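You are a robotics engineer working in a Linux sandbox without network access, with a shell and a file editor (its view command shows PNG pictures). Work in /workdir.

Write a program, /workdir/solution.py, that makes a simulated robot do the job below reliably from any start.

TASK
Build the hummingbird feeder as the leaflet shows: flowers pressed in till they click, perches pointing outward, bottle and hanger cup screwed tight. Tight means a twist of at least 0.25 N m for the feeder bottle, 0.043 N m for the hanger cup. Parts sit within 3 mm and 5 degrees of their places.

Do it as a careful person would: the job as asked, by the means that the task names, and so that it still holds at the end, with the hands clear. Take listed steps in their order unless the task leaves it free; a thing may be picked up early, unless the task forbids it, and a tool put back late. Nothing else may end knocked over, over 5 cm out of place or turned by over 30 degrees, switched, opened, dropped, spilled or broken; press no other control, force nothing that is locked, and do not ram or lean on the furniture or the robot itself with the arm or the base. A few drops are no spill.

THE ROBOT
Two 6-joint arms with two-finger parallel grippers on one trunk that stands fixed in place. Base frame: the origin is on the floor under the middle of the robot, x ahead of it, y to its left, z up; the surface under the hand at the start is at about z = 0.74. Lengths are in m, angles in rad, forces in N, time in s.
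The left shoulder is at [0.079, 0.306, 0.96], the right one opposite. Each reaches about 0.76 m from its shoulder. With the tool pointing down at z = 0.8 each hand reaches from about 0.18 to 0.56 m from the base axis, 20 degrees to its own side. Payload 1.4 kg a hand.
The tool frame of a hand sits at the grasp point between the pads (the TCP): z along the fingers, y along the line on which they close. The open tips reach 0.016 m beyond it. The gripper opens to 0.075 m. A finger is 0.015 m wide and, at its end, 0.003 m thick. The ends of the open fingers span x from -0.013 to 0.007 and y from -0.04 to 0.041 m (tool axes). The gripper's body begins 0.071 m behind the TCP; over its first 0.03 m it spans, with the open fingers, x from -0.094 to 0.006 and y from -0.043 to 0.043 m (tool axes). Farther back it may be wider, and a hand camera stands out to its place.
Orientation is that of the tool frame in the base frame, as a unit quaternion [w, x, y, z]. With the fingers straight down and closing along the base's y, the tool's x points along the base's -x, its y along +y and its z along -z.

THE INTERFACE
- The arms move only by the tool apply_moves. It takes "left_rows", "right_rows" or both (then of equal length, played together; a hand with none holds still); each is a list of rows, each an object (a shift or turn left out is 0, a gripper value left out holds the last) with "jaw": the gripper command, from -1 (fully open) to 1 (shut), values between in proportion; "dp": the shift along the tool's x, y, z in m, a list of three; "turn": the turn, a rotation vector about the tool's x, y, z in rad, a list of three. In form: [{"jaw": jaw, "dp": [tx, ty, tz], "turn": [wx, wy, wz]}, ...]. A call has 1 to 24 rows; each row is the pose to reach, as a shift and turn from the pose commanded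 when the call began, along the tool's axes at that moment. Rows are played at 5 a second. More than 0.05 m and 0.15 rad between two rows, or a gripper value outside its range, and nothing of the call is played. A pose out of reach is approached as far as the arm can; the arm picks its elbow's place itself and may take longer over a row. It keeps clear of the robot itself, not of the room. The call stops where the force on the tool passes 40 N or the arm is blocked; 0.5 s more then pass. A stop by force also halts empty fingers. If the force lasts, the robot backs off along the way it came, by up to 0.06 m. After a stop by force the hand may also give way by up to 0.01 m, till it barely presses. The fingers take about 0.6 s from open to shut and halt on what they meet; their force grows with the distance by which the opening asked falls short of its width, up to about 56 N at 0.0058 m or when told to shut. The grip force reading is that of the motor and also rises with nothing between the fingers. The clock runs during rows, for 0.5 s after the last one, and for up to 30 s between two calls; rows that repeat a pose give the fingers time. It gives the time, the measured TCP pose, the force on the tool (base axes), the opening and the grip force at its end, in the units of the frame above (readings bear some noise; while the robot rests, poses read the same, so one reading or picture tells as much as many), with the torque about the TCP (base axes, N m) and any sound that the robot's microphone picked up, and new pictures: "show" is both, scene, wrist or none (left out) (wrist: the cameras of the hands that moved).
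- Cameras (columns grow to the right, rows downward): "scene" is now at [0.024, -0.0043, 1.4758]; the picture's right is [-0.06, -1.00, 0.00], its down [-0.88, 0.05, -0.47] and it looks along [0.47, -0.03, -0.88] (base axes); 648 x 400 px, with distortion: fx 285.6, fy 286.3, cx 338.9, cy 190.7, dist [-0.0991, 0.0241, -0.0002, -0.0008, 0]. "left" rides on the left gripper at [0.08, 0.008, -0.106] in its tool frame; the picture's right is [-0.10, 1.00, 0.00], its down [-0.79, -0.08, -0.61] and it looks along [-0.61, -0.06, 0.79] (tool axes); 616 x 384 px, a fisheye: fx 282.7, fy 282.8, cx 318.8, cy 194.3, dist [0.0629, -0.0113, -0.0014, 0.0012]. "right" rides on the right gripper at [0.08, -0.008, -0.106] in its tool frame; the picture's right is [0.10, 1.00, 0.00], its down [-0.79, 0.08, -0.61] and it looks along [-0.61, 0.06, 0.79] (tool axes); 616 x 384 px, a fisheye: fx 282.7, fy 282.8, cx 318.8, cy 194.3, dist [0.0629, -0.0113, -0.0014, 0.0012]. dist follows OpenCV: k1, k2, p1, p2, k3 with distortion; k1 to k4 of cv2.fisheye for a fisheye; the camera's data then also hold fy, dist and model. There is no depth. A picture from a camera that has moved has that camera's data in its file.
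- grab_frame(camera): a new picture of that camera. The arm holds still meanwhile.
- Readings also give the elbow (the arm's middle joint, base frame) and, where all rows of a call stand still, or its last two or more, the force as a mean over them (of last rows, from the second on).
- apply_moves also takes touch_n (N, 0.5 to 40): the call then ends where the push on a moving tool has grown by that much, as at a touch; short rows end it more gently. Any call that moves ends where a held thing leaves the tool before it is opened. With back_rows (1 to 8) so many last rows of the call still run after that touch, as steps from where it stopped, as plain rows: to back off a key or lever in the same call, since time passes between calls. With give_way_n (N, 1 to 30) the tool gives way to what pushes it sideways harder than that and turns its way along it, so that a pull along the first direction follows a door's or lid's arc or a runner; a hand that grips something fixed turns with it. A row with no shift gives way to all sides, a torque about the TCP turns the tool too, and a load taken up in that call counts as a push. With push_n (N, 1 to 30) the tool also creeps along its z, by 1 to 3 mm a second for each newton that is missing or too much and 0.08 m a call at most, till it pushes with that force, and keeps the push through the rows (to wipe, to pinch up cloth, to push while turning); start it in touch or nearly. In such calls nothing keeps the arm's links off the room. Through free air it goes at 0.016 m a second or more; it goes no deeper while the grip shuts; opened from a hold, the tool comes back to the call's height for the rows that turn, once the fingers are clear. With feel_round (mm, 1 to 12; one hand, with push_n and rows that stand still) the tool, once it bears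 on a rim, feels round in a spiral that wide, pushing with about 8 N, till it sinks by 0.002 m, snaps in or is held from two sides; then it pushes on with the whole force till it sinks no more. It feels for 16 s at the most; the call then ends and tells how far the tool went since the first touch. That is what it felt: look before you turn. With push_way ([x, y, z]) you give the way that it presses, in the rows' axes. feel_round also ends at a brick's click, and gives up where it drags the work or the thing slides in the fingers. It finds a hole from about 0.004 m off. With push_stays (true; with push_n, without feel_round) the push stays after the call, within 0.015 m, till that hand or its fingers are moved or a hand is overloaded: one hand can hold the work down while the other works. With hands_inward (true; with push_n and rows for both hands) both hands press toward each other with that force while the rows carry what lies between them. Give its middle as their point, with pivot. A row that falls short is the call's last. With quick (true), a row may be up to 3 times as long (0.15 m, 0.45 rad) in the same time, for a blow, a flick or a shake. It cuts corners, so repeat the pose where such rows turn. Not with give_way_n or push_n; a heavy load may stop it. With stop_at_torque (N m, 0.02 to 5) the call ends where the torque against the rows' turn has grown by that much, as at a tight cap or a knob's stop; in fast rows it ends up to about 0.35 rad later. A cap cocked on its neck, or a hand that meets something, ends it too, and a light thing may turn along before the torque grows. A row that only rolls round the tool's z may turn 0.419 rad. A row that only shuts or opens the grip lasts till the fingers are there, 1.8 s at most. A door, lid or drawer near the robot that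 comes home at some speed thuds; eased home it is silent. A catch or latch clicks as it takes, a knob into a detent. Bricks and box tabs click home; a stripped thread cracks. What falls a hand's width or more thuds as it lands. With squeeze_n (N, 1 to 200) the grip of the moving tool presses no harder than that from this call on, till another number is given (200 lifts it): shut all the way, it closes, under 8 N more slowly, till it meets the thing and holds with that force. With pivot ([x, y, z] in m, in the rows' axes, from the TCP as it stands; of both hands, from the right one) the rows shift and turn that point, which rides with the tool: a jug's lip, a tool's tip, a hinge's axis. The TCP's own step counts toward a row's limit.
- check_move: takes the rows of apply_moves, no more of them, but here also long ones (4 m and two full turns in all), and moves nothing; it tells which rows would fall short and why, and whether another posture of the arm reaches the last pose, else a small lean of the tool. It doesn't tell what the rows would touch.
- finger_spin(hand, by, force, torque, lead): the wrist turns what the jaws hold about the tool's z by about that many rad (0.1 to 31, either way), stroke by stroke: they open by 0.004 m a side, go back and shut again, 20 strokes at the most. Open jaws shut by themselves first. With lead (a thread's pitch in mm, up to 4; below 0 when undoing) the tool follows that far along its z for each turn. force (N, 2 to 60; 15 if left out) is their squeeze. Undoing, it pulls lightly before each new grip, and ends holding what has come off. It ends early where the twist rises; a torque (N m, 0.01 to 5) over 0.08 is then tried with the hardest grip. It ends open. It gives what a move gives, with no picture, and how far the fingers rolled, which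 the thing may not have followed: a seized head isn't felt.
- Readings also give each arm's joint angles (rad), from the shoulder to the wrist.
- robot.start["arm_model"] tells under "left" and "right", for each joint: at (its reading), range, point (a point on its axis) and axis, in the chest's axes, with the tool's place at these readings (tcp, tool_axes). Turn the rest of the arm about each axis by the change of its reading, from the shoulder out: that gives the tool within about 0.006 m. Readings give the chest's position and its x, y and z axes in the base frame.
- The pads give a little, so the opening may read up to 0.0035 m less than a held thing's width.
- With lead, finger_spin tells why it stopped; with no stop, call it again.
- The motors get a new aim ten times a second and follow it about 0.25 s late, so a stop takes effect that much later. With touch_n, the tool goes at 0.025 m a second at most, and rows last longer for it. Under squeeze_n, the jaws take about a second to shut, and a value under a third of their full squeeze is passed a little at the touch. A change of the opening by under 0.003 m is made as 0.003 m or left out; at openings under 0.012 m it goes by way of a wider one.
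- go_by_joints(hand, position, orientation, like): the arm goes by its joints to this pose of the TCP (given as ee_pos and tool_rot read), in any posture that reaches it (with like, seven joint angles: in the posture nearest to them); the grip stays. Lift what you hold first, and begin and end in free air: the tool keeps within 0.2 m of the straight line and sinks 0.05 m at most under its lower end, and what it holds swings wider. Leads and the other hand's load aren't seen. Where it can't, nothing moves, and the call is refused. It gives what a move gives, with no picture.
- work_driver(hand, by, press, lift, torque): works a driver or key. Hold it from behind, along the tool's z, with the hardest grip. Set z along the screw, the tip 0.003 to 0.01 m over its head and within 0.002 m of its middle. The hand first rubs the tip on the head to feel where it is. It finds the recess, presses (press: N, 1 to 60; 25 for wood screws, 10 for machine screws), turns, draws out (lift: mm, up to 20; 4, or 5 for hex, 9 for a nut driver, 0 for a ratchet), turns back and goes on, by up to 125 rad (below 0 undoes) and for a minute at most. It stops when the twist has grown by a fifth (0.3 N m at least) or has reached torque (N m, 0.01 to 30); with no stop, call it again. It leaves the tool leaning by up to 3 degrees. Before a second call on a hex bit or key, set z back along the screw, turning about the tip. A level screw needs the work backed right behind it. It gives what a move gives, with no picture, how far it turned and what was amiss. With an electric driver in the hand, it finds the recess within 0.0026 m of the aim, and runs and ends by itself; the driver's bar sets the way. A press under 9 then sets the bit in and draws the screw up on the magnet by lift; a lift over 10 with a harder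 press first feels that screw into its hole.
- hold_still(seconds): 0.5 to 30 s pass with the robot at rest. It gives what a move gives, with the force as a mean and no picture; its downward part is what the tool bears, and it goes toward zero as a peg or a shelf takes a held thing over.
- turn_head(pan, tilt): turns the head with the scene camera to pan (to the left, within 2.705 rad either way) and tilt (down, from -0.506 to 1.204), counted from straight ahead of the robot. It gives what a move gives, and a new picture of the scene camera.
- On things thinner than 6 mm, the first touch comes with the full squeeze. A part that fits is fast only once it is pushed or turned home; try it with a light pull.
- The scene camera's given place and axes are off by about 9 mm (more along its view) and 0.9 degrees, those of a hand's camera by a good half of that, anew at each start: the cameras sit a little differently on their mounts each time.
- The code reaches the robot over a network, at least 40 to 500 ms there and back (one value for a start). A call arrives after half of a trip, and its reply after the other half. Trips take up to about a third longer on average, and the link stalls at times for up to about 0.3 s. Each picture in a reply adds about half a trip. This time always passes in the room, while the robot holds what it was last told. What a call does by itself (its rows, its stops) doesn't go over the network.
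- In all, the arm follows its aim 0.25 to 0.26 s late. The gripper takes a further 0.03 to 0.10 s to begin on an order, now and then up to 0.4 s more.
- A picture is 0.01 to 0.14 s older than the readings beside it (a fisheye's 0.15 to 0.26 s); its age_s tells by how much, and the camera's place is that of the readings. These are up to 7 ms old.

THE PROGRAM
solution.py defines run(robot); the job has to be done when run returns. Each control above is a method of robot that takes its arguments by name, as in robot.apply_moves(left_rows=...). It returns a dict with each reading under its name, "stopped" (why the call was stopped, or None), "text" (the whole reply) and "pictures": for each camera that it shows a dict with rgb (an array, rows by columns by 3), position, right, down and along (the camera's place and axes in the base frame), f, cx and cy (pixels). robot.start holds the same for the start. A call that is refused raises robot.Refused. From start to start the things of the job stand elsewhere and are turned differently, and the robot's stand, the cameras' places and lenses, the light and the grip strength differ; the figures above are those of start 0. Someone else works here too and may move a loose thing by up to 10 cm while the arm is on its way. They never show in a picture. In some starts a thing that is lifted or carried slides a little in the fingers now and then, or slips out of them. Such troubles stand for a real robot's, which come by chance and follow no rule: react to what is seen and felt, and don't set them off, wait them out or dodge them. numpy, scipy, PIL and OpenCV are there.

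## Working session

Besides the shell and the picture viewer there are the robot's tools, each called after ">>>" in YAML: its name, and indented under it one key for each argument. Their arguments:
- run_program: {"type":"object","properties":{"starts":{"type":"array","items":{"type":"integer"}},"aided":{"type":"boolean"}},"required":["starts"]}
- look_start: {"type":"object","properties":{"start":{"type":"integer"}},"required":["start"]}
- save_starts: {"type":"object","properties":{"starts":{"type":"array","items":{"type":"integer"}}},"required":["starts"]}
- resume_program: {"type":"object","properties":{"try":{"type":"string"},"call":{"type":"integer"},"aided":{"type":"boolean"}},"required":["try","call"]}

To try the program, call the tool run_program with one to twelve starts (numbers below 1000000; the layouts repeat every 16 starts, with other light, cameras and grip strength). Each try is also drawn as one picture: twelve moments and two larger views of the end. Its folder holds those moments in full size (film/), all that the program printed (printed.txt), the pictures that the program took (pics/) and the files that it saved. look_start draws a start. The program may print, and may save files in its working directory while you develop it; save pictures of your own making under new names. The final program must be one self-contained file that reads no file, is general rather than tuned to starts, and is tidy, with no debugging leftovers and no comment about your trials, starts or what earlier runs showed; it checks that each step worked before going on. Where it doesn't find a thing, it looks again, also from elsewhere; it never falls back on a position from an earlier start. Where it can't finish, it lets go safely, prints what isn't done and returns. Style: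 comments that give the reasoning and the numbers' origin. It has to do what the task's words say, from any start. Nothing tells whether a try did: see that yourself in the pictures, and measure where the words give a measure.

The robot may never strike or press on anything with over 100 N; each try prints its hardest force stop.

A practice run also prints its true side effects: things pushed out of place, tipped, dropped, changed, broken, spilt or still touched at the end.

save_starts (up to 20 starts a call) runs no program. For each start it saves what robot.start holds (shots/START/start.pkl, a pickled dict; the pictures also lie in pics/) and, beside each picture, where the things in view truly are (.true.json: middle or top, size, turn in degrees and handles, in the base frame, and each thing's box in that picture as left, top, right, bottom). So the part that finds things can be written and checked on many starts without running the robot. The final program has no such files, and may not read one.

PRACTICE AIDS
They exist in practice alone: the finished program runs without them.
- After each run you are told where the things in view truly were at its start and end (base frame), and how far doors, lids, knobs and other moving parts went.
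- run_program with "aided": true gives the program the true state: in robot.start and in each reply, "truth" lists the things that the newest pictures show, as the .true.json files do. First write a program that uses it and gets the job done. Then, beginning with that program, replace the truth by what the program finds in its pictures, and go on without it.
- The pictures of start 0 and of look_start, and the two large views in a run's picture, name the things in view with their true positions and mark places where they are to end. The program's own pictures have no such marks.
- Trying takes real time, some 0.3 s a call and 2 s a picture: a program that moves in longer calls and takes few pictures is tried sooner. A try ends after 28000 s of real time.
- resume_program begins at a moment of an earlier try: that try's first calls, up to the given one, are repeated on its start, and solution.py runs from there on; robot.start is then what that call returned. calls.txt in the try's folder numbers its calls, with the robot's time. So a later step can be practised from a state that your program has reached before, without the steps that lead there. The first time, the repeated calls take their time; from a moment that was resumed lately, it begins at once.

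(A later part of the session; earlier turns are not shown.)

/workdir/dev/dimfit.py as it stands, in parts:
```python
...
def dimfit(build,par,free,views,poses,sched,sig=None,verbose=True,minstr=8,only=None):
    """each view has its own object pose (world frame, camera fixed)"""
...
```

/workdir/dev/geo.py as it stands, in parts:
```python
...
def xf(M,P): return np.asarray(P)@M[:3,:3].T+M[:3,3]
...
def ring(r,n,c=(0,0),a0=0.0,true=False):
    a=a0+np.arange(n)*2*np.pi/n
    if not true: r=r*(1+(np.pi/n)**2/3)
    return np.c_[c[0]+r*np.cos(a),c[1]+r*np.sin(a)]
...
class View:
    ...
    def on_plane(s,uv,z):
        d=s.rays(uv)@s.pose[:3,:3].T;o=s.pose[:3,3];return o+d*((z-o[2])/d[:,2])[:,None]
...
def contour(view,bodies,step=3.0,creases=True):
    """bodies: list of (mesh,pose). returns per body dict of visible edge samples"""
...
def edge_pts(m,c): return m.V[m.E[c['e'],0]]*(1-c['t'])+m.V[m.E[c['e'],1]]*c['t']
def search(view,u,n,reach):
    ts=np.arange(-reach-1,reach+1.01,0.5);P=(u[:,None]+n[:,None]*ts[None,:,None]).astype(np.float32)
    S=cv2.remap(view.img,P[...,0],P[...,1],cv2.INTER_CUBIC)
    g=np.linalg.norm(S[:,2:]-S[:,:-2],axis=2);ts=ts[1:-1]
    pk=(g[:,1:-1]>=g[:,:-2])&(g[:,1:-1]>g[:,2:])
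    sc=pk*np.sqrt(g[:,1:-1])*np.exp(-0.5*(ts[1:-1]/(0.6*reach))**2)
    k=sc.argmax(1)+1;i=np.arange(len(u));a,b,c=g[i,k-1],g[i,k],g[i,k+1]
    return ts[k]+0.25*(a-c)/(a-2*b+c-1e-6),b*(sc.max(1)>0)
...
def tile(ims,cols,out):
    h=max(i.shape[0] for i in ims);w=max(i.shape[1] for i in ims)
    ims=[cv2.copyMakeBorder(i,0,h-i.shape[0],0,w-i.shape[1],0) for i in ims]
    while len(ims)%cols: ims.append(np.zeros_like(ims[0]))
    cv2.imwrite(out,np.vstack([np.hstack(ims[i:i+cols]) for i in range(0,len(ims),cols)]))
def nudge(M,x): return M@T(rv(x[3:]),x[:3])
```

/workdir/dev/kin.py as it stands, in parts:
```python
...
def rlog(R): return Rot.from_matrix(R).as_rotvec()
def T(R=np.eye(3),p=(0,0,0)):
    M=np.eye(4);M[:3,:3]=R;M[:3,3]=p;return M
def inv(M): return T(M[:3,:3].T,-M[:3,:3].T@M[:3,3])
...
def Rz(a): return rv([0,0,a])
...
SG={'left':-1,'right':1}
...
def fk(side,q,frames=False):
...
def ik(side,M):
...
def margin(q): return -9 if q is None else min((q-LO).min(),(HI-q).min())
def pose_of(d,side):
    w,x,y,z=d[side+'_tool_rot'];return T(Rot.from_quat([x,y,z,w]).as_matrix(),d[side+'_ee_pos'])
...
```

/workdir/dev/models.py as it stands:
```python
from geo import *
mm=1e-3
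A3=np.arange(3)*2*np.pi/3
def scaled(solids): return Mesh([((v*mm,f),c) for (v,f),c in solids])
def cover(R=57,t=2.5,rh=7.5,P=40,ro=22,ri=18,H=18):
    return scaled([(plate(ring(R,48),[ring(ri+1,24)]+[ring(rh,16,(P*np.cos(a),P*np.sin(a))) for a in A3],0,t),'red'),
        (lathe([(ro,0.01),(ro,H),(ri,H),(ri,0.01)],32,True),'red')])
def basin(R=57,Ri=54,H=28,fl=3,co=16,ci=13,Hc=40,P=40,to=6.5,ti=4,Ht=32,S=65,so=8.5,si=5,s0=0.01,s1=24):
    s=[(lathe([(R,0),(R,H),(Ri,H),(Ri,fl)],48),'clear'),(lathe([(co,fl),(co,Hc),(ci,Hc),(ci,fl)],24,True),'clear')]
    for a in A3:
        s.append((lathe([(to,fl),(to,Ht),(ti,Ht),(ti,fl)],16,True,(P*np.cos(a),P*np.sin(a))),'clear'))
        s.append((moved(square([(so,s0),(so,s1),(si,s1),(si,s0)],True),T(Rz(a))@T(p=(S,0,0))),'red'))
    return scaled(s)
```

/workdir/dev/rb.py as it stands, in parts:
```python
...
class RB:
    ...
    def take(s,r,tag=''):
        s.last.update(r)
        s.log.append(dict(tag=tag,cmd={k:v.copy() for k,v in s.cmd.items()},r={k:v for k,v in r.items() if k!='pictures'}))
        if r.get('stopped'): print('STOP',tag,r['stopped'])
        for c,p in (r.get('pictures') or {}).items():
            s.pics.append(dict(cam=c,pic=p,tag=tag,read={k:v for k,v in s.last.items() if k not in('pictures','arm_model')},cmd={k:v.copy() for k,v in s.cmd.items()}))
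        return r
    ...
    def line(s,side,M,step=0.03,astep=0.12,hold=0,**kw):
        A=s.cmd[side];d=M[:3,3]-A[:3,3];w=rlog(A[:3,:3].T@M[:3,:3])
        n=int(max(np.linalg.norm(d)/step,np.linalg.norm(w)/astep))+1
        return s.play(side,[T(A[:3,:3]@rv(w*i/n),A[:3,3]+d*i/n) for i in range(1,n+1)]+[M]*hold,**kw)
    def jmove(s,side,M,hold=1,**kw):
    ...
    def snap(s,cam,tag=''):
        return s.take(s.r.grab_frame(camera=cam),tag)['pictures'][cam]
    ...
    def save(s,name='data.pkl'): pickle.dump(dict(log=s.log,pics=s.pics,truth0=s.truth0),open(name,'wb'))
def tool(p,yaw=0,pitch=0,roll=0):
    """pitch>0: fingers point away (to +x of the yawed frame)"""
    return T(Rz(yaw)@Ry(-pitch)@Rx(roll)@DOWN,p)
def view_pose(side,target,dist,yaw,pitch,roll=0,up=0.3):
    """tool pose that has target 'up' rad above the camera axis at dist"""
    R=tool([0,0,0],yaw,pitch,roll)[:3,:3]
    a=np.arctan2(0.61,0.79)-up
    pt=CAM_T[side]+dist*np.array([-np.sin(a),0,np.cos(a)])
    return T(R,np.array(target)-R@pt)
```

```bash
cd /workdir; cat > dev/cal1.py <<'EOF'
import sys; sys.path.insert(0,'dev')
from dimfit import *
import pickle,time
np.set_printoptions(precision=4,suppress=True,linewidth=170)
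m=cover(t=3,rh=8.1,ro=23.3,ri=18.3,H=17.3)
P0=T(Rz(np.radians(124-90)),[0.274,0.066,0.74])
def fit1(v,P,sched):
    for reach in sched:
        c=contour(v,[(m,P)],2.5)[0];X=edge_pts(m,c);r,st=search(v,c['u'],c['n'],reach)
        f=lambda Q:((v.pix(xf(Q,X))-c['u'])*c['n']).sum(1)
        J=np.stack([f(nudge(P,e*1e-6))/1e-6 for e in np.eye(6)],1)
        w=np.clip(st/8-0.5,0,1)/(1+(r/(0.3*reach))**2)**2
        H=J.T@(J*w[:,None]);P=nudge(P,np.linalg.solve(H+np.diag([1e4]*3+[30*reach**2]*2+[30]),J.T@(w*r)))
    return P,np.mean((np.abs(r)<0.6)&(st>8)),np.linalg.inv(H)*0.3**2
out={}
for run in('005_start5','005_start21'):
    d=pickle.load(open(f'runs/{run}/data.pkl','rb'));res=[]
    for i,p in enumerate(d['pics']):
        if p['cam']=='scene': continue
        v=View(p['pic']);im=v.img
        red=(im[...,0]>2.2*im[...,1])&(im[...,0]>50)
        g=np.stack(np.meshgrid(np.arange(-57,58,4),np.arange(-57,58,4)),-1).reshape(-1,2);rr=np.hypot(*g.T)
        inn=at(g[(rr<55)&(rr>25)],3)*mm;outr=at(ring(62,60),0)*mm
        ui=v.pix(xf(P0,inn));uo=v.pix(xf(P0,outr));best=(-9,)
        def val(u): 
            u=u.round().astype(int);ok=(u>=0).all(1)&(u[:,0]<616)&(u[:,1]<384);return red[u[ok,1],u[ok,0]].mean()
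        for dx in range(-36,37,3):
            for dy in range(-36,37,3):
                sc=val(ui+[dx,dy])-val(uo+[dx,dy])
                if sc>best[0]: best=(sc,dx,dy)
        u0=v.pix(P0[:3,3]);P=P0.copy();P[:3,3]=v.on_plane(u0+best[1:],0.74)[0]
        P,q,C=fit1(v,P,[10,10,8,8,6,6,4,4,3,2,2,2])
        res.append(dict(cam=p['cam'],tag=p['tag'],P=P,q=q,C=C,read=p['read'],cmd=p['cmd'],vpose=v.pose))
    out[run]=res
    print(run,np.round([r['q'] for r in res],2))
pickle.dump(out,open('tmp/cal1.pkl','wb'))
for run in out:
  for r in out[run]:
    if r['tag'].startswith('back5') or r['tag'] in('v4','v5','v6','v7','v8'):
        D=r['P']@inv(P0);V=inv(D)@r['vpose'];E=inv(r['vpose'])@V
        if run=='005_start5': print(r['cam'],r['tag'],E[:3,3]*1e3,np.degrees(rlog(E[:3,:3])),np.round(np.sqrt(np.diag(r['C']))*[1e3,1e3,1e3,57,57,57],2))
EOF
time python3 dev/cal1.py
```

```text
005_start5 [0.79 0.82 0.88 0.86 0.78 0.76 0.8  0.81 0.81 0.8  0.79 0.78 0.77 0.79 0.8  0.79 0.78 0.79 0.83 0.9  0.83 0.84 0.84 0.89 0.85 0.84 0.87 0.86 0.86 0.88 0.85 0.83 0.85
 0.84 0.88 0.85 0.84 0.86 0.85 0.86 0.85 0.84 0.91 0.86 0.86 0.83 0.85 0.87 0.88 0.81 0.88 0.87 0.83 0.86 0.88 0.85 0.87 0.86 0.87 0.9  0.79 0.89 0.78 0.85 0.86 0.89
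 0.89 0.9  0.9  0.87 0.89 0.9  0.79 0.27 0.8  0.76 0.82 0.77 0.83 0.8  0.82 0.81 0.82 0.82 0.78 0.83 0.84 0.8  0.78 0.78 0.76 0.83 0.71 0.78 0.77 0.79 0.84 0.78 0.76
 0.78 0.77 0.75 0.77 0.77 0.79 0.73 0.76 0.77 0.75 0.77 0.75 0.75 0.76 0.31 0.83 0.83 0.87 0.73 0.82 0.53 0.35 0.81 0.71 0.8  0.84 0.74 0.75 0.8  0.77 0.85 0.75 0.78
 0.79 0.78 0.74 0.85 0.82 0.87 0.84 0.83 0.8  0.79 0.76 0.85]
005_start21 [0.72 0.83 0.78 0.82 0.72 0.72 0.73 0.74 0.75 0.74 0.75 0.76 0.74 0.75 0.74 0.76 0.74 0.79 0.84 0.84 0.81 0.76 0.8  0.81 0.82 0.86 0.82 0.85 0.8  0.81 0.83 0.84 0.79
 0.79 0.83 0.82 0.83 0.83 0.83 0.77 0.77 0.77 0.88 0.85 0.82 0.81 0.82 0.83 0.84 0.81 0.77 0.79 0.8  0.89 0.81 0.88 0.82 0.82 0.84 0.79 0.8  0.86 0.76 0.82 0.9  0.88
 0.87 0.83 0.85 0.84 0.83 0.84 0.83 0.72 0.77 0.78 0.81 0.78 0.8  0.81 0.84 0.8  0.78 0.8  0.79 0.79 0.77 0.83 0.81 0.78 0.79 0.72 0.71 0.79 0.75 0.77 0.73 0.74 0.74
 0.77 0.76 0.74 0.73 0.76 0.76 0.75 0.76 0.79 0.78 0.79 0.77 0.75 0.75 0.85 0.79 0.78 0.86 0.73 0.84 0.72 0.75 0.84 0.8  0.84 0.75 0.75 0.77 0.83 0.77 0.83 0.74 0.72
 0.72 0.75 0.77 0.77 0.8  0.89 0.89 0.84 0.8  0.78 0.79 0.83]
left v4 [  1.6793   1.0827 -12.3083] [ 1.672  -2.1935  1.5446] [0.09 0.05 0.07 0.05 0.05 0.1 ]
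left back5 0 1 [  1.784    0.9808 -12.312 ] [ 1.6776 -2.253   1.5702] [0.09 0.06 0.07 0.05 0.05 0.11]
left back5 0 -1 [  1.9705   0.668  -14.3022] [ 1.6385 -2.0394  1.6435] [0.09 0.06 0.08 0.05 0.05 0.1 ]
left back5 1 1 [  2.4018   0.3125 -13.9687] [ 1.6023 -2.129   1.5794] [0.1  0.06 0.08 0.05 0.05 0.1 ]
left back5 1 -1 [  1.8016   1.4352 -13.9315] [ 1.6845 -2.029   1.5645] [0.1  0.06 0.08 0.05 0.05 0.11]
left back5 2 1 [  2.0206   0.9208 -13.6892] [ 1.6451 -1.9673  1.5853] [0.09 0.06 0.08 0.05 0.05 0.1 ]
left back5 2 -1 [  1.9183   1.0065 -13.6583] [ 1.6617 -2.0505  1.5358] [0.1  0.06 0.08 0.05 0.05 0.1 ]
left back5 3 1 [  0.955    0.9569 -14.0142] [ 1.6412 -1.8741  1.5165] [0.1  0.06 0.08 0.05 0.05 0.11]
left back5 3 -1 [  1.8492   0.6498 -13.8399] [ 1.6003 -1.9304  1.6269] [0.1  0.06 0.08 0.05 0.05 0.1 ]
left back5 4 1 [  1.6954   1.3386 -13.9059] [ 1.7333 -1.9317  1.5601] [0.09 0.06 0.08 0.05 0.05 0.1 ]
left back5 4 -1 [  1.7083   1.1166 -13.5836] [ 1.6515 -1.9222  1.6393] [0.09 0.06 0.08 0.05 0.05 0.1 ]
left back5 5 1 [  2.0949   0.5545 -13.8057] [ 1.5403 -2.0629  1.6706] [0.09 0.06 0.08 0.05 0.05 0.1 ]
left back5 5 -1 [  2.1611   0.8963 -13.7609] [ 1.6565 -2.1221  1.5985] [0.09 0.06 0.08 0.05 0.05 0.11]
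left v5 [-2.9524 -1.8288 -6.0707] [-1.2018 -0.5474  3.2036] [0.07 0.09 0.16 0.09 0.09 0.09]
left v6 [ 2.0618 -2.6454 -7.5232] [-0.9532 -0.8419  3.5413] [0.05 0.04 0.16 0.14 0.13 0.09]
left v7 [  4.6029   1.0214 -12.672 ] [ 1.7294 -0.818   3.1264] [0.02 0.04 0.09 0.08 0.08 0.07]
left v8 [-0.798  -2.4462 -9.3874] [-1.0162 -0.8255  3.4016] [0.03 0.04 0.09 0.09 0.08 0.07]
right v4 [-13.5411   5.4977   9.0728] [ 2.8218 -1.1122  1.3614] [0.07 0.07 0.16 0.11 0.11 0.1 ]
right back5 0 1 [-13.1773   6.2023   9.404 ] [ 3.0834 -0.7485  1.2316] [0.07 0.07 0.16 0.11 0.11 0.09]
right back5 0 -1 [-13.5975   5.175    9.0994] [ 2.5698 -1.2364  1.384 ] [0.07 0.07 0.16 0.11 0.1  0.09]
right back5 1 1 [-13.4738   5.7365   8.8834] [ 2.8195 -1.1483  1.3413] [0.07 0.07 0.17 0.11 0.11 0.09]
right back5 1 -1 [-13.8137   5.8714   8.3958] [ 2.7503 -1.0933  1.229 ] [0.08 0.07 0.18 0.12 0.11 0.1 ]
right back5 2 1 [-13.0866   6.2333   8.7755] [ 2.8339 -1.2005  1.3893] [0.08 0.07 0.17 0.11 0.11 0.09]
right back5 2 -1 [-15.0084   5.9336   8.7494] [ 2.9189 -0.8645  1.3642] [0.07 0.07 0.17 0.11 0.11 0.1 ]
right back5 3 1 [-14.8629   6.0635   8.9286] [ 2.9774 -0.9219  1.4308] [0.07 0.07 0.17 0.11 0.11 0.1 ]
right back5 3 -1 [-15.1094   5.6272   9.348 ] [ 2.741  -0.8776  1.3464] [0.07 0.07 0.17 0.11 0.11 0.09]
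right back5 4 1 [-14.4775   6.8658   9.4307] [ 3.0761 -0.9703  1.2524] [0.07 0.07 0.17 0.11 0.11 0.09]
right back5 4 -1 [-13.9568   6.1416   9.1516] [ 2.7639 -1.0759  1.3262] [0.07 0.07 0.17 0.11 0.11 0.09]
right back5 5 1 [-13.8626   4.7467   9.0548] [ 2.6262 -1.0935  1.202 ] [0.07 0.07 0.17 0.12 0.11 0.09]
right back5 5 -1 [-14.9994   6.5096   9.3518] [ 2.91   -0.7852  1.3948] [0.07 0.07 0.17 0.12 0.11 0.09]
right v5 [ 0.5726 -7.4078  2.7243] [0.391  1.6045 3.9283] [0.07 0.21 0.15 0.07 0.07 0.12]
right v6 [ 5.0113 -4.8088  3.9294] [-0.9365  0.7282  3.9968] [0.05 0.23 0.11 0.07 0.06 0.16]
right v7 [ -0.8653 -15.2642   7.7396] [0.5454 2.6087 2.8829] [0.03 0.08 0.14 0.1  0.11 0.09]
right v8 [-0.4191 -4.4907  2.1988] [-0.0178  1.1155  3.6596] [0.04 0.13 0.1  0.06 0.06 0.12]
real	0m23.342s
user	0m44.464s
sys	0m0.545s
```

```bash
cd /workdir; cat > dev/cal2.py <<'EOF'
import sys; sys.path.insert(0,'dev')
from geo import *
import pickle
from scipy.optimize import least_squares
np.set_printoptions(precision=2,suppress=True,linewidth=190)
out=pickle.load(open('tmp/cal1.pkl','rb'))
P0=T(Rz(np.radians(124-90)),[0.274,0.066,0.74])
def grav(side,q):
    F=fk(side,q,True);s=SG[side]
    com=[(1,[0,0,.13],1.2),(2,[.12,0,.05],0.9),(3,[.05,0,.03],0.45),(4,[0,0,0],0.35),(5,[-.03,0,-.10],0.8)]
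    ax=[F[0][:3,2]*s,F[1][:3,1],F[2][:3,1],F[3][:3,1],-s*F[4][:3,2],s*F[5][:3,2]]
    org=[F[i][:3,3] for i in range(5)]+[F[4][:3,3]]
    t=np.zeros(6)
    for k,c,m in com:
        p=xf(F[k],c)
        for j in range(k+1): t[j]+=ax[j]@np.cross(p-org[j],[0,0,-9.8*m])
    return t
for run in out:
  for side in SG:
    R=[r for r in out[run] if r['cam']==side and r['q']>0.65 and not r['tag'].startswith('jaw')]
    Mr=[pose_of(r['read'],side) for r in R]
    E=[inv(M)@r['vpose'] for M,r in zip(Mr,R)]
    print(run,side,'cam in tool spread',np.std([e[:3,3] for e in E],0)*1e3,np.degrees(np.std([rlog(E[0][:3,:3].T@e[:3,:3]) for e in E],0)), np.mean([e[:3,3] for e in E],0)*1e3)
    C0=T(Rot.from_matrix([e[:3,:3] for e in E]).mean().as_matrix(),np.mean([e[:3,3] for e in E],0))
    Q=np.array([ik(side,r['vpose']@inv(C0)) for r in R]);G=np.array([grav(side,q) for q in Q])
    S=np.array([np.clip((ik(side,r['cmd'][side])-q)/0.005,-1,1) for r,q in zip(R,Q)])
    obs=[inv(r['vpose'])@r['P'] for r in R]
    def res(x,use):
        o=[]
        for q,g,s,O in zip(Q,G,S,obs):
            dq=x[:6]+use[0]*x[18:24]*g*0.3+use[1]*x[24:30]*np.tanh(g/0.1)+use[2]*x[30:36]*s+use[3]*x[36:42]*(q-Q.mean(0))
            V=fk(side,q+dq)@nudge(C0,x[6:12]);D=inv(V@O)@nudge(P0,x[12:18])
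            o.append(np.r_[D[:3,3]/0.0005,rlog(D[:3,:3])/0.003])
        return np.r_[np.ravel(o),x/np.r_[[.03]*6,[.005]*3,[.01]*3,[.002]*3,[.002,.002,.01],[.02]*24]]
    for use in([0,0,0,0],[1,0,0,0],[1,1,0,0],[1,1,1,0],[1,1,1,1]):
        r=least_squares(res,np.zeros(42),args=(use,),max_nfev=4,method='lm');e=r.fun[:-42].reshape(-1,6)*([.5]*3+[.172]*3)
        x=r.x*1e3;print('  ',use,'rms',e.std(0),'off',x[:6].round(),'cam',x[6:12].round(1),'cov',x[12:18].round(1))
        if use[0]: print('       ',*[x[18+6*k:24+6*k].round(1) for k in range(4) if use[k]])
EOF
sed -i 's/max_nfev=4,method=.lm./max_nfev=3/' dev/cal2.py; time OMP_NUM_THREADS=1 python3 dev/cal2.py
```

```text
005_start5 left cam in tool spread [0.33 0.35 0.2 ] [0.07 0.07 0.06] [  79.28    7.9  -106.91]
   [0, 0, 0, 0] rms [0.73 0.72 0.45 0.17 0.17 0.17] off [ -9.  -1.  28.  -3.  12. -48.] cam [ -3.8   1.2 -12.6   5.7  -3.1   6.6] cov [-2.5  7.6 -1.8  1.7 11.5  9.5]
   [1, 0, 0, 0] rms [0.76 0.47 0.36 0.12 0.15 0.17] off [ -9.  -4.  17.   7.  12. -50.] cam [ -3.9  -0.4 -11.    5.5  -3.8   6.3] cov [-2.2  7.1 -2.6  2.8 10.9  8.1]
        [-0.   2.   1.1 34.8 28.5 16.5]
   [1, 1, 0, 0] rms [0.76 0.35 0.36 0.11 0.15 0.16] off [ -9.  -5.  10.   8.  12. -48.] cam [ -3.9  -0.5 -11.    5.9  -3.8   6.1] cov [-2.3  7.6 -2.4  4.4 10.8  8.5]
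        [ 0.   3.2  3.1 13.2  6.5  0.1] [-0.  -2.4  4.4  2.5  2.4  4.6]
   [1, 1, 1, 0] rms [0.32 0.27 0.32 0.11 0.14 0.11] off [ -8.  -5.   7.  12.  12. -48.] cam [ -3.9  -0.1 -11.2   5.4  -3.5   6.3] cov [-2.1  6.  -0.6  1.6 10.9  8.8]
        [-0.   2.7  2.3  9.6 -9.8 -0.1] [ 0.  -2.1  3.   2.6  1.9  4.3] [-3.3 -0.5  0.  -0.7 -0.2 -0.7]
   [1, 1, 1, 1] rms [0.32 0.26 0.31 0.11 0.14 0.1 ] off [ -8.   6.   7.   8.  12. -48.] cam [ -3.9   0.1 -11.4   5.7  -3.7   6.1] cov [-2.3  6.6 -0.9  1.2 10.7  9. ]
        [-0.  -4.8  5.6  7.5  2.  -0. ] [0.  2.7 3.2 2.6 2.1 3.9] [-3.5 -0.5  0.  -0.7 -0.3 -0.6] [ 2.4 13.3 -2.9 -1.9  2.9  0.1]
005_start5 right cam in tool spread [0.53 0.6  0.24] [0.05 0.08 0.06] [  78.92   -7.15 -105.58]
   [0, 0, 0, 0] rms [0.71 1.   0.65 0.17 0.2  0.17] off [-42.  -1.  30.  38. -20.   4.] cam [-1.4  1.2 15.2 -5.4  3.9  4.2] cov [ -6.3   1.6  -0.8  13.3   8.6 -40. ]
   [1, 0, 0, 0] rms [0.58 0.97 0.6  0.18 0.15 0.17] off [-42.  -3.  23.  50. -18.   3.] cam [-1.4 -0.  16.8 -5.3  4.4  4.4] cov [ -4.7   2.3   0.2  11.7   6.8 -38.5]
        [ 0.   1.4 -6.1 60.5 -1.7  5.6]
   [1, 1, 0, 0] rms [0.55 0.91 0.58 0.17 0.15 0.16] off [-42.  -4.  18.  50. -19.   4.] cam [-1.4 -0.3 17.  -5.2  4.4  4.6] cov [ -5.2   2.1   0.2  11.3   7.5 -39.2]
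        [ -0.    1.9  -7.6  65.3 -49.4   0.7] [ 0.  -1.9  8.2 -0.2  5.1  2.6]
   [1, 1, 1, 0] rms [0.42 0.45 0.5  0.17 0.15 0.1 ] off [-40.  -3.  -2.  55. -19.   5.] cam [-1.1  0.9 15.4 -5.4  4.1  4.3] cov [ -4.2   2.4   2.4  11.    7.4 -38.1]
        [  0.    2.7   6.7  44.1 -42.5  -0. ] [ 0.  -1.2 -1.1  0.7  4.3  2.5] [-3.1 -1.   0.  -0.5  0.2 -0.6]
   [1, 1, 1, 1] rms [0.41 0.46 0.47 0.16 0.14 0.1 ] off [-40. -14.  -7.  61. -21.   6.] cam [-1.   0.2 16.1 -4.   4.4  4.7] cov [ -4.1   2.5   3.8  10.9   6.2 -38.2]
        [-0.   7.1  7.9 36.2 -2.6  0.3] [-0.  -6.2 -3.   0.1  5.   7. ] [-3.2 -1.   0.  -0.4 -0.  -0.8] [ 8.3  1.   7.4 -0.2 12.4  0.6]
005_start21 left cam in tool spread [0.29 0.33 0.21] [0.06 0.05 0.04] [  79.62    7.65 -106.95]
   [0, 0, 0, 0] rms [0.81 0.72 0.5  0.22 0.18 0.22] off [ -8.  -3.  26.  -3.  10. -37.] cam [-3.2 -1.7 -5.2 -7.6  0.7  7.7] cov [-2.1  7.2 -1.6  2.8  9.6  7.2]
   [1, 0, 0, 0] rms [0.85 0.46 0.38 0.18 0.16 0.22] off [ -9.  -1.  16.   9.  11. -40.] cam [-3.3 -3.5 -3.4 -7.7  0.   7.6] cov [-1.7  6.1 -2.2  3.6  9.4  5.2]
        [ 0.   0.9 -3.  39.4 22.7 16. ]
   [1, 1, 0, 0] rms [0.83 0.34 0.39 0.18 0.17 0.21] off [ -9.  -4.  10.  11.  11. -38.] cam [-3.3 -3.6 -3.4 -7.3  0.   7.3] cov [-1.9  6.7 -2.   5.2  9.3  5.8]
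        [ 0.   2.2 -1.2 20.4 -4.2  0.1] [ 0.  -1.6  4.2  2.2  2.7  4.5]
   [1, 1, 1, 0] rms [0.57 0.31 0.35 0.18 0.17 0.17] off [ -8.  -3.   7.  14.  10. -38.] cam [-3.4 -3.4 -3.7 -7.7  0.3  7.6] cov [-1.7  5.5 -0.6  2.8  9.8  6.3]
        [ 0.   1.9 -1.9 20.3 -7.5  0. ] [-0.  -1.3  3.1  2.1  1.7  4.2] [-2.9 -0.5 -0.  -0.5 -0.2 -0.9]
   [1, 1, 1, 1] rms [0.58 0.31 0.34 0.17 0.16 0.15] off [ -9.  10.  -2.  14.  10. -37.] cam [-3.4 -3.7 -3.4 -7.9  0.1  7.4] cov [-1.9  6.2 -0.5  3.1  9.8  6.9]
        [-0.  -7.5  9.4  2.3  0.5  0. ] [-0.   4.5 -0.7  1.8  1.7  5.3] [-3.1 -0.6 -0.1 -0.5 -0.2 -0.8] [ 4.  22.4 -0.4 -7.7  0.2 -0.7]
005_start21 right cam in tool spread [0.35 0.82 0.26] [0.05 0.05 0.05] [  80.08   -7.68 -105.65]
   [0, 0, 0, 0] rms [0.73 1.   0.78 0.22 0.25 0.22] off [-39.   3.  27.  43. -20.   9.] cam [ -1.9   2.1 -13.6 -10.4   4.2   5.9] cov [ -9.1   0.3  -0.7  16.8  11.5 -39.8]
   [1, 0, 0, 0] rms [0.63 0.97 0.72 0.23 0.21 0.23] off [-37.   8.  16.  55. -17.   7.] cam [ -1.9   0.9 -12.1 -10.6   4.6   5.9] cov [ -6.5   1.2   0.2  15.3   8.6 -37.1]
        [  0.   -0.   -6.2  54.6 -22.6  14.9]
   [1, 1, 0, 0] rms [0.62 0.95 0.7  0.23 0.21 0.22] off [-38.   5.  13.  56. -17.   9.] cam [ -1.9   0.8 -12.1 -10.7   4.4   6.1] cov [ -6.7   1.1   0.2  15.2   8.8 -37.3]
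        [ -0.    0.2  -7.5  53.8 -48.4   1. ] [0.  2.2 5.6 0.2 2.6 6.1]
   [1, 1, 1, 0] rms [0.52 0.68 0.6  0.21 0.2  0.17] off [-36.   4.  -3.  58. -18.  10.] cam [ -1.4   1.6 -13.8 -10.8   3.9   5.5] cov [ -6.5   1.1   2.2  15.5   8.7 -36.7]
        [  0.    1.6   4.8  33.9 -41.    0.5] [-0.   1.8 -1.4  1.   1.7  8. ] [-2.9 -1.2 -0.1 -0.4  0.6 -1.1]
   [1, 1, 1, 1] rms [0.51 0.7  0.55 0.21 0.19 0.17] off [-36. -11. -17.  68. -20.  10.] cam [ -1.4   1.1 -13.4  -9.6   4.1   5.7] cov [ -5.1   1.7   3.6  15.6   7.7 -35.9]
        [-0.  10.   8.7 22.6 -8.   0.6] [-0.  -4.8 -7.3  0.5  2.5  9.7] [-2.7 -1.1 -0.  -0.4  0.5 -1.6] [ 0.8 -4.4 12.2  3.4  9.6  1.5]
real	0m23.237s
user	0m23.035s
sys	0m0.078s
```

```bash
cd /workdir
python3 - <<'EOF'
import sys; sys.path.insert(0,'dev')
from geo import *
import pickle
d=pickle.load(open('runs/005_start5/data.pkl','rb'))
ims=[]
for p in d['pics']:
    if p['cam']=='left' and p['tag'] in('jaw0.075','jaw0.03','jaw0.0'):
        print(p['tag'],p['read']['left_width'])
        im=cv2.resize(p['pic']['rgb'][100:384,90:550,::-1],None,fx=2,fy=2,interpolation=cv2.INTER_CUBIC)
        ims.append((255*(im/255.)**0.6).astype(np.uint8))
d=pickle.load(open('runs/004_start7/data.pkl','rb'))
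im=cv2.imread('shots/5/pics/000_scene.png')[60:240,200:346]
im=cv2.resize(im,None,fx=3.1,fy=3.1,interpolation=cv2.INTER_CUBIC);ims.append((255*(im/255.)**0.6).astype(np.uint8))
tile(ims,2,'tmp/a.png')
EOF
```

```text
jaw0.03 0.0301
jaw0.0 0.0
jaw0.075 0.0749
```

View /workdir/tmp/a.png

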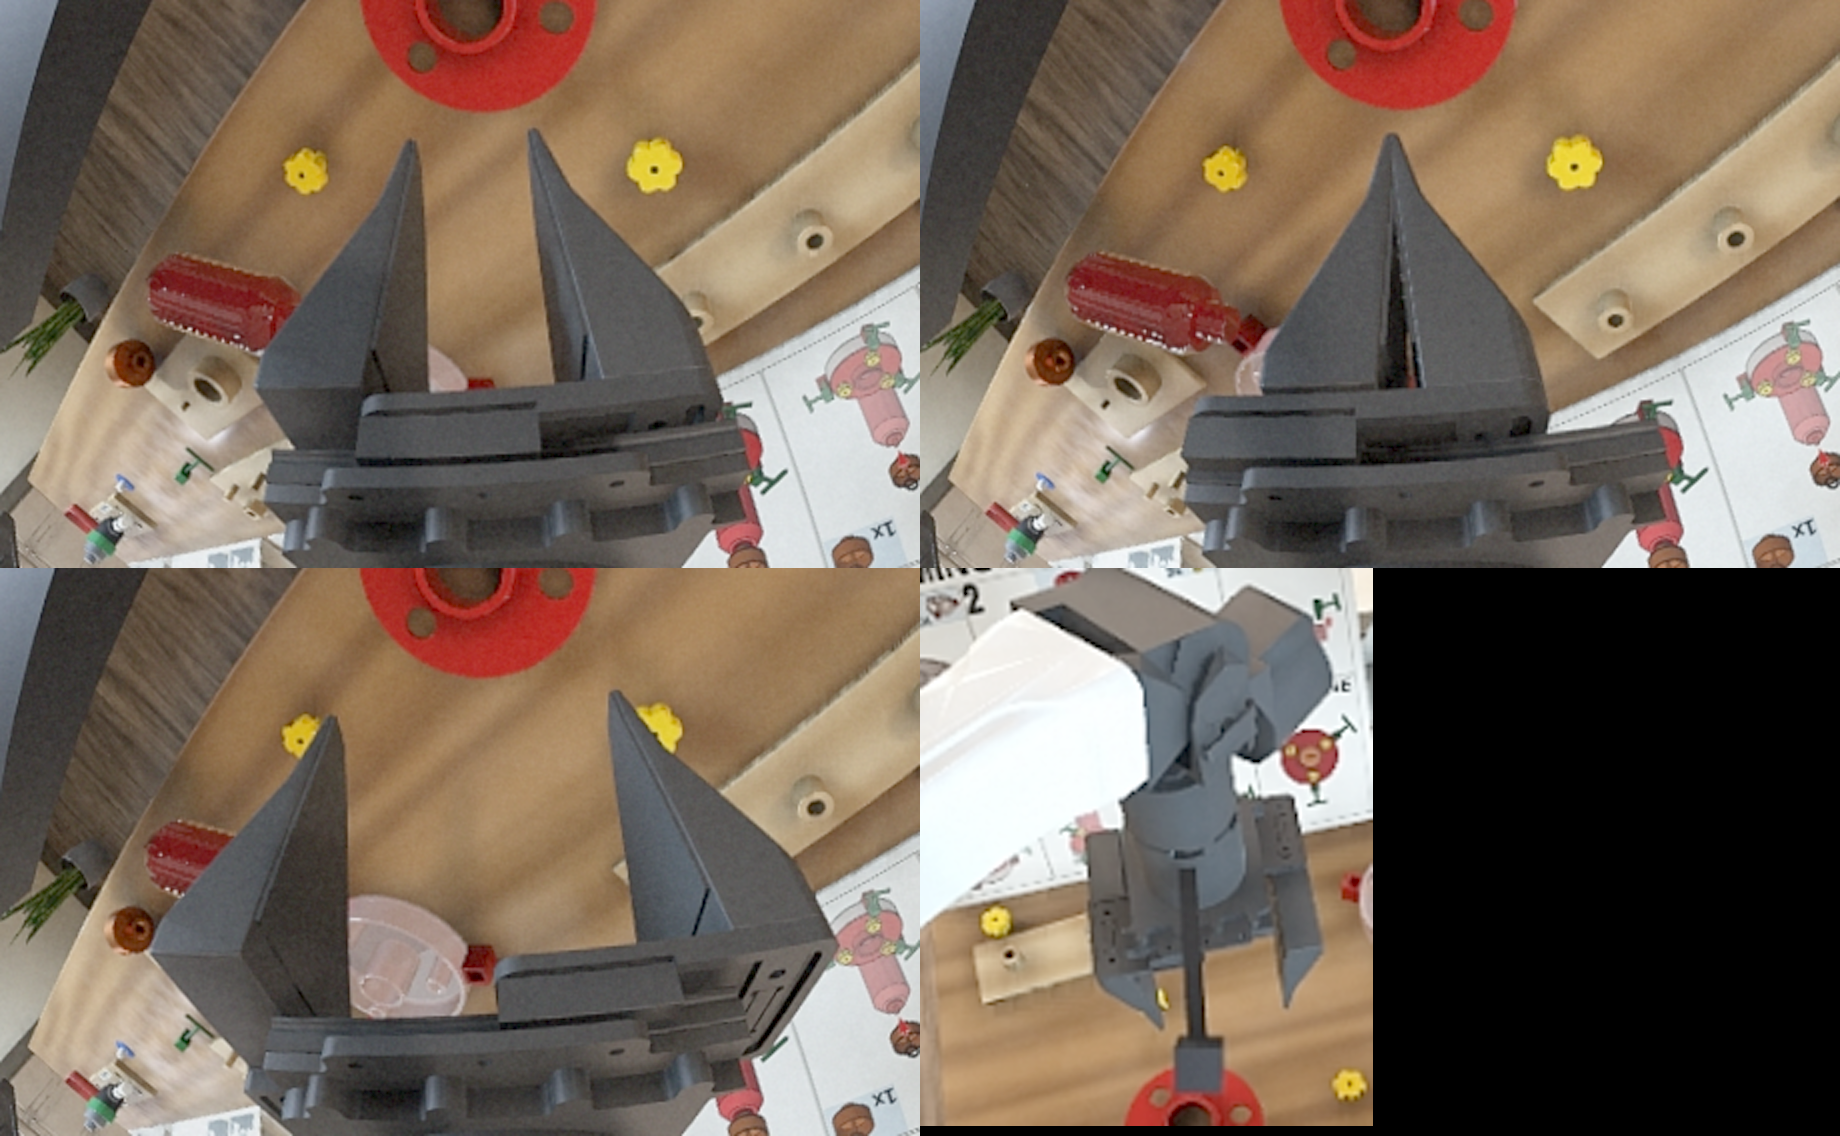

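```bash
cd /workdir; cat > solution.py <<'EOF'
import sys; sys.path.insert(0,'/workdir/dev')
from rb import *
from geo import xf
BOX=np.array([[0,.04,.016],[0,-.04,.016],[.095,0,-.09],[.095,0,-.125]]+[[x,y,z] for x in(-.1,.01) for y in(-.07,.07) for z in(-.06,-.2)])
def run(robot):
    b=RB(robot);rng=np.random.default_rng(2)
    park={k:tool([0.27,-0.45*SG[k],0.96]) for k in SG}
    for k in SG: b.jmove(k,park[k])
    b.take(robot.turn_head(pan=0.0,tilt=1.0),'head')
    def good(M,zmin):
        P=xf(M,BOX);near=np.hypot(P[:,0]-0.33,P[:,1]+0.19)<0.17
        return margin(ik(side,M))>0.05 and (P[:,2]>np.where(near,0.815,zmin)).all() and P[:,0].max()<0.52 and P[:,0].min()>0.14
    jobs={'left':[('flower',[0.386,0.08,0.752],0.13,0.78,7),('basin',[0.425,-0.17,0.76],0.17,0.8,5),('fboard',[0.465,0.119,0.75],0.2,0.8,3)],
      'right':[('basin',[0.425,-0.17,0.76],0.17,0.8,7),('bottle',[0.29,-0.201,0.768],0.2,0.81,8),('cup',[0.261,-0.406,0.763],0.14,0.8,9),('perch',[0.389,-0.544,0.755],0.13,0.785,9),('pboard',[0.455,-0.43,0.75],0.2,0.8,4),('rack',[0.33,-0.36,0.75],0.2,0.8,3)]}
    for side in SG:
      for name,c,d0,zmin,N in jobs[side]:
        c=np.array(c);az=np.arctan2(c[1]+0.3*SG[side],c[0]-0.06);n=0
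        while n<N:
            a=(az+rng.uniform(-1.9,1.9),rng.uniform(-0.3,1.0),rng.uniform(-0.8,0.8))
            for d in np.arange(d0,d0+0.05,0.005):
                M=view_pose(side,c,d,*a,up=0.3)
                if good(M,zmin): break
            else: continue
            q0,q1=ik(side,b.cmd[side]),ik(side,M)
            if not all(good(fk(side,q0+(q1-q0)*t),zmin) for t in np.linspace(0,1,12)):
                U=T(p=[0,0,0.05]);q0,q1=ik(side,U@b.cmd[side]),ik(side,U@M)
                if q0 is None or q1 is None or not all(good(fk(side,q0+(q1-q0)*t),zmin) for t in np.linspace(0,1,12)): continue
                b.line(side,U@b.cmd[side]);b.jmove(side,U@M)
            b.jmove(side,M,hold=2);b.snap(side,f'{name}{n}');n+=1
      b.line(side,T(p=[-0.02,0,0.04])@b.cmd[side]);b.jmove(side,park[side])
    # the right gripper, seen by the left camera
    for k,(yaw,pitch,roll) in enumerate([(0,0,0),(0.8,0,0),(1.57,0,0),(-0.8,0,0),(-1.5,0,0),(0,0,1.1),(1.57,1.3,0)]):
        M=tool([0.33,-0.08,0.95],yaw,pitch,roll)
        if margin(ik('right',M))<0: print('skip',k);continue
        b.jmove('right',M,hold=2)
        for j,(dist,tg) in enumerate([(0.3,[0,0,-0.08]),(0.23,[0,0,-0.01])]):
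            V=view_pose('left',xf(M,tg),dist,-1.57,1.15,0,up=0.3)
            print(k,j,margin(ik('left',V)))
            b.jmove('left',V,hold=2);b.snap('left',f'hand{k} {j}')
        b.snap('scene',f'hand{k}')
        b.jmove('left',view_pose('left',[0.33,-0.08,1.0],0.4,-1.57,1.15,0,up=0.3))
    b.save()
EOF
```

```text
(no output)
```

>>> run_program:
  starts: [5]
  aided: true

```text
start 5: the program crashed; ended at 299 s after 189 calls; force stops 0; side effects: none; picture: runs/006_start5/film.png
truly, at the start (base frame, m): feeder basin middle [0.417, -0.17, 0.76], turned -90.0 degrees; feeder cover middle [0.274, 0.066, 0.749], turned 124.0 degrees; feeder perch middle [0.44, -0.293, 0.75], turned -40.0 degrees; feeder perch middle [0.389, -0.544, 0.747], turned 87.0 degrees; feeder perch middle [0.485, -0.41, 0.751], turned 160.0 degrees; feeder flower middle [0.274, -0.065, 0.752], turned -139.0 degrees; feeder flower middle [0.498, 0.204, 0.752], turned -34.0 degrees; feeder flower middle [0.386, 0.08, 0.752], turned 31.0 degrees; feeder bottle middle [0.29, -0.201, 0.768], turned 42.0 degrees; hanger cup middle [0.261, -0.406, 0.763], turned -107.0 degrees; bottle rack middle [0.33, -0.36, 0.755], turned -90.0 degrees; perch board middle [0.455, -0.43, 0.755], turned -90.0 degrees; flower board middle [0.465, 0.119, 0.752], turned -85.0 degrees; water filter leaflet middle [0.631, -0.39, 0.873], turned 90.0 degrees; feeder leaflet middle [0.629, 0.05, 0.873], turned -90.0 degrees
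truly, at the end (base frame, m): feeder basin middle [0.417, -0.17, 0.76], turned -90.0 degrees; feeder cover middle [0.274, 0.066, 0.749], turned 124.0 degrees; feeder perch middle [0.44, -0.293, 0.75], turned -40.0 degrees; feeder perch middle [0.389, -0.544, 0.747], turned 87.0 degrees; feeder perch middle [0.485, -0.41, 0.751], turned 160.0 degrees; feeder flower middle [0.274, -0.065, 0.752], turned -139.0 degrees; feeder flower middle [0.498, 0.204, 0.752], turned -34.0 degrees; feeder flower middle [0.386, 0.08, 0.752], turned 31.0 degrees; feeder bottle middle [0.29, -0.201, 0.768], turned 42.0 degrees; hanger cup middle [0.261, -0.406, 0.763], turned -107.0 degrees; flower board middle [0.465, 0.119, 0.752], turned -85.0 degrees; bottle rack middle [0.33, -0.36, 0.755], turned -90.0 degrees; feeder leaflet middle [0.629, 0.05, 0.873], turned -90.0 degrees; perch board middle [0.455, -0.43, 0.755], turned -90.0 degrees; water filter leaflet middle [0.631, -0.39, 0.873], turned 90.0 degrees
0 0 0.4679513785527941
0 1 0.6139270191857786
Traceback (most recent call last):
  File "solution.py", line 41, in run
    b.jmove('left',view_pose('left',[0.33,-0.08,1.0],0.4,-1.57,1.15,0,up=0.3))
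    ~~~~~~~^^^^^^^^^^^^^^^^^^^^^^^^^^^^^^^^^^^^^^^^^^^^^^^^^^^^^^^^^^^^^^^^^^^
  File "/workdir/dev/rb.py", line 40, in jmove
    assert margin(q1)>0,(q1,)
           ^^^^^^^^^^^^
AssertionError: (array([-0.0899,  0.0197,  1.7447,  1.5734,  0.4296, -1.786 ]),)
```

```bash
cd /workdir; tail -12 runs/006_start5/calls.txt; ls runs/006_start5/pics/*.png | wc -l; cat > solution.py <<'EOF'
import sys; sys.path.insert(0,'/workdir/dev')
from rb import *
from geo import xf
def run(robot):
    b=RB(robot)
    try:
      for k,(yaw,pitch,roll) in enumerate([(0,0,0),(0.8,0,0),(1.57,0,0),(-0.8,0,0),(-1.3,0,0),(0,0,1.1),(0,0,-1.1),(1.2,1.3,0)]):
        M=tool([0.33,-0.08,0.92],yaw,pitch,roll)
        if margin(ik('right',M))<0: print('skip',k);continue
        b.jmove('left',tool([0.33,0.2,0.92],-1.57,1.0))
        b.jmove('right',M,hold=2)
        for j,(dist,tg) in enumerate([(0.33,[0,0,-0.08]),(0.25,[0,0,-0.01])]):
            V=view_pose('left',xf(M,tg),dist,-1.57,1.15,0,up=0.3)
            if margin(ik('left',V))<0: continue
            b.jmove('left',V,hold=2);b.snap('left',f'hand{k} {j}')
        b.snap('scene',f'hand{k}')
    finally: b.save()
EOF
```

```text
178 279.2 s apply_moves
179 282.6 s apply_moves
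180 284.1 s apply_moves
181 284.2 s grab_frame
182 285.3 s apply_moves
183 288.7 s apply_moves
184 292.4 s apply_moves
185 296.6 s apply_moves
186 296.8 s grab_frame
187 298.6 s apply_moves
188 298.8 s grab_frame
189 299.0 s grab_frame
62
```

>>> resume_program:
  try: "006_start5"
  call: 3

```text
start 5: the program ran to its end; ended at 78 s after 49 calls; force stops 0; side effects: none; picture: runs/007_start5/film.png
truly, at the start (base frame, m): feeder basin middle [0.417, -0.17, 0.76], turned -90.0 degrees; feeder cover middle [0.274, 0.066, 0.749], turned 124.0 degrees; feeder perch middle [0.44, -0.293, 0.75], turned -40.0 degrees; feeder perch middle [0.389, -0.544, 0.747], turned 87.0 degrees; feeder perch middle [0.485, -0.41, 0.751], turned 160.0 degrees; feeder flower middle [0.274, -0.065, 0.752], turned -139.0 degrees; feeder flower middle [0.498, 0.204, 0.752], turned -34.0 degrees; feeder flower middle [0.386, 0.08, 0.752], turned 31.0 degrees; feeder bottle middle [0.29, -0.201, 0.768], turned 42.0 degrees; hanger cup middle [0.261, -0.406, 0.763], turned -107.0 degrees; bottle rack middle [0.33, -0.36, 0.755], turned -90.0 degrees; perch board middle [0.455, -0.43, 0.755], turned -90.0 degrees; flower board middle [0.465, 0.119, 0.752], turned -85.0 degrees; water filter leaflet middle [0.631, -0.39, 0.873], turned 90.0 degrees; feeder leaflet middle [0.629, 0.05, 0.873], turned -90.0 degrees
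truly, at the end (base frame, m): feeder basin middle [0.417, -0.17, 0.76], turned -90.0 degrees; feeder cover middle [0.274, 0.066, 0.749], turned 124.0 degrees; feeder perch middle [0.44, -0.293, 0.75], turned -40.0 degrees; feeder perch middle [0.389, -0.544, 0.747], turned 87.0 degrees; feeder perch middle [0.485, -0.41, 0.751], turned 160.0 degrees; feeder flower middle [0.274, -0.065, 0.752], turned -139.0 degrees; feeder flower middle [0.498, 0.204, 0.752], turned -34.0 degrees; feeder flower middle [0.386, 0.08, 0.752], turned 31.0 degrees; feeder bottle middle [0.29, -0.201, 0.768], turned 42.0 degrees; hanger cup middle [0.261, -0.406, 0.763], turned -107.0 degrees; flower board middle [0.465, 0.119, 0.752], turned -85.0 degrees; bottle rack middle [0.33, -0.36, 0.755], turned -90.0 degrees; feeder leaflet middle [0.629, 0.05, 0.873], turned -90.0 degrees; perch board middle [0.455, -0.43, 0.755], turned -90.0 degrees; water filter leaflet middle [0.631, -0.39, 0.873], turned 90.0 degrees
skip 6
```

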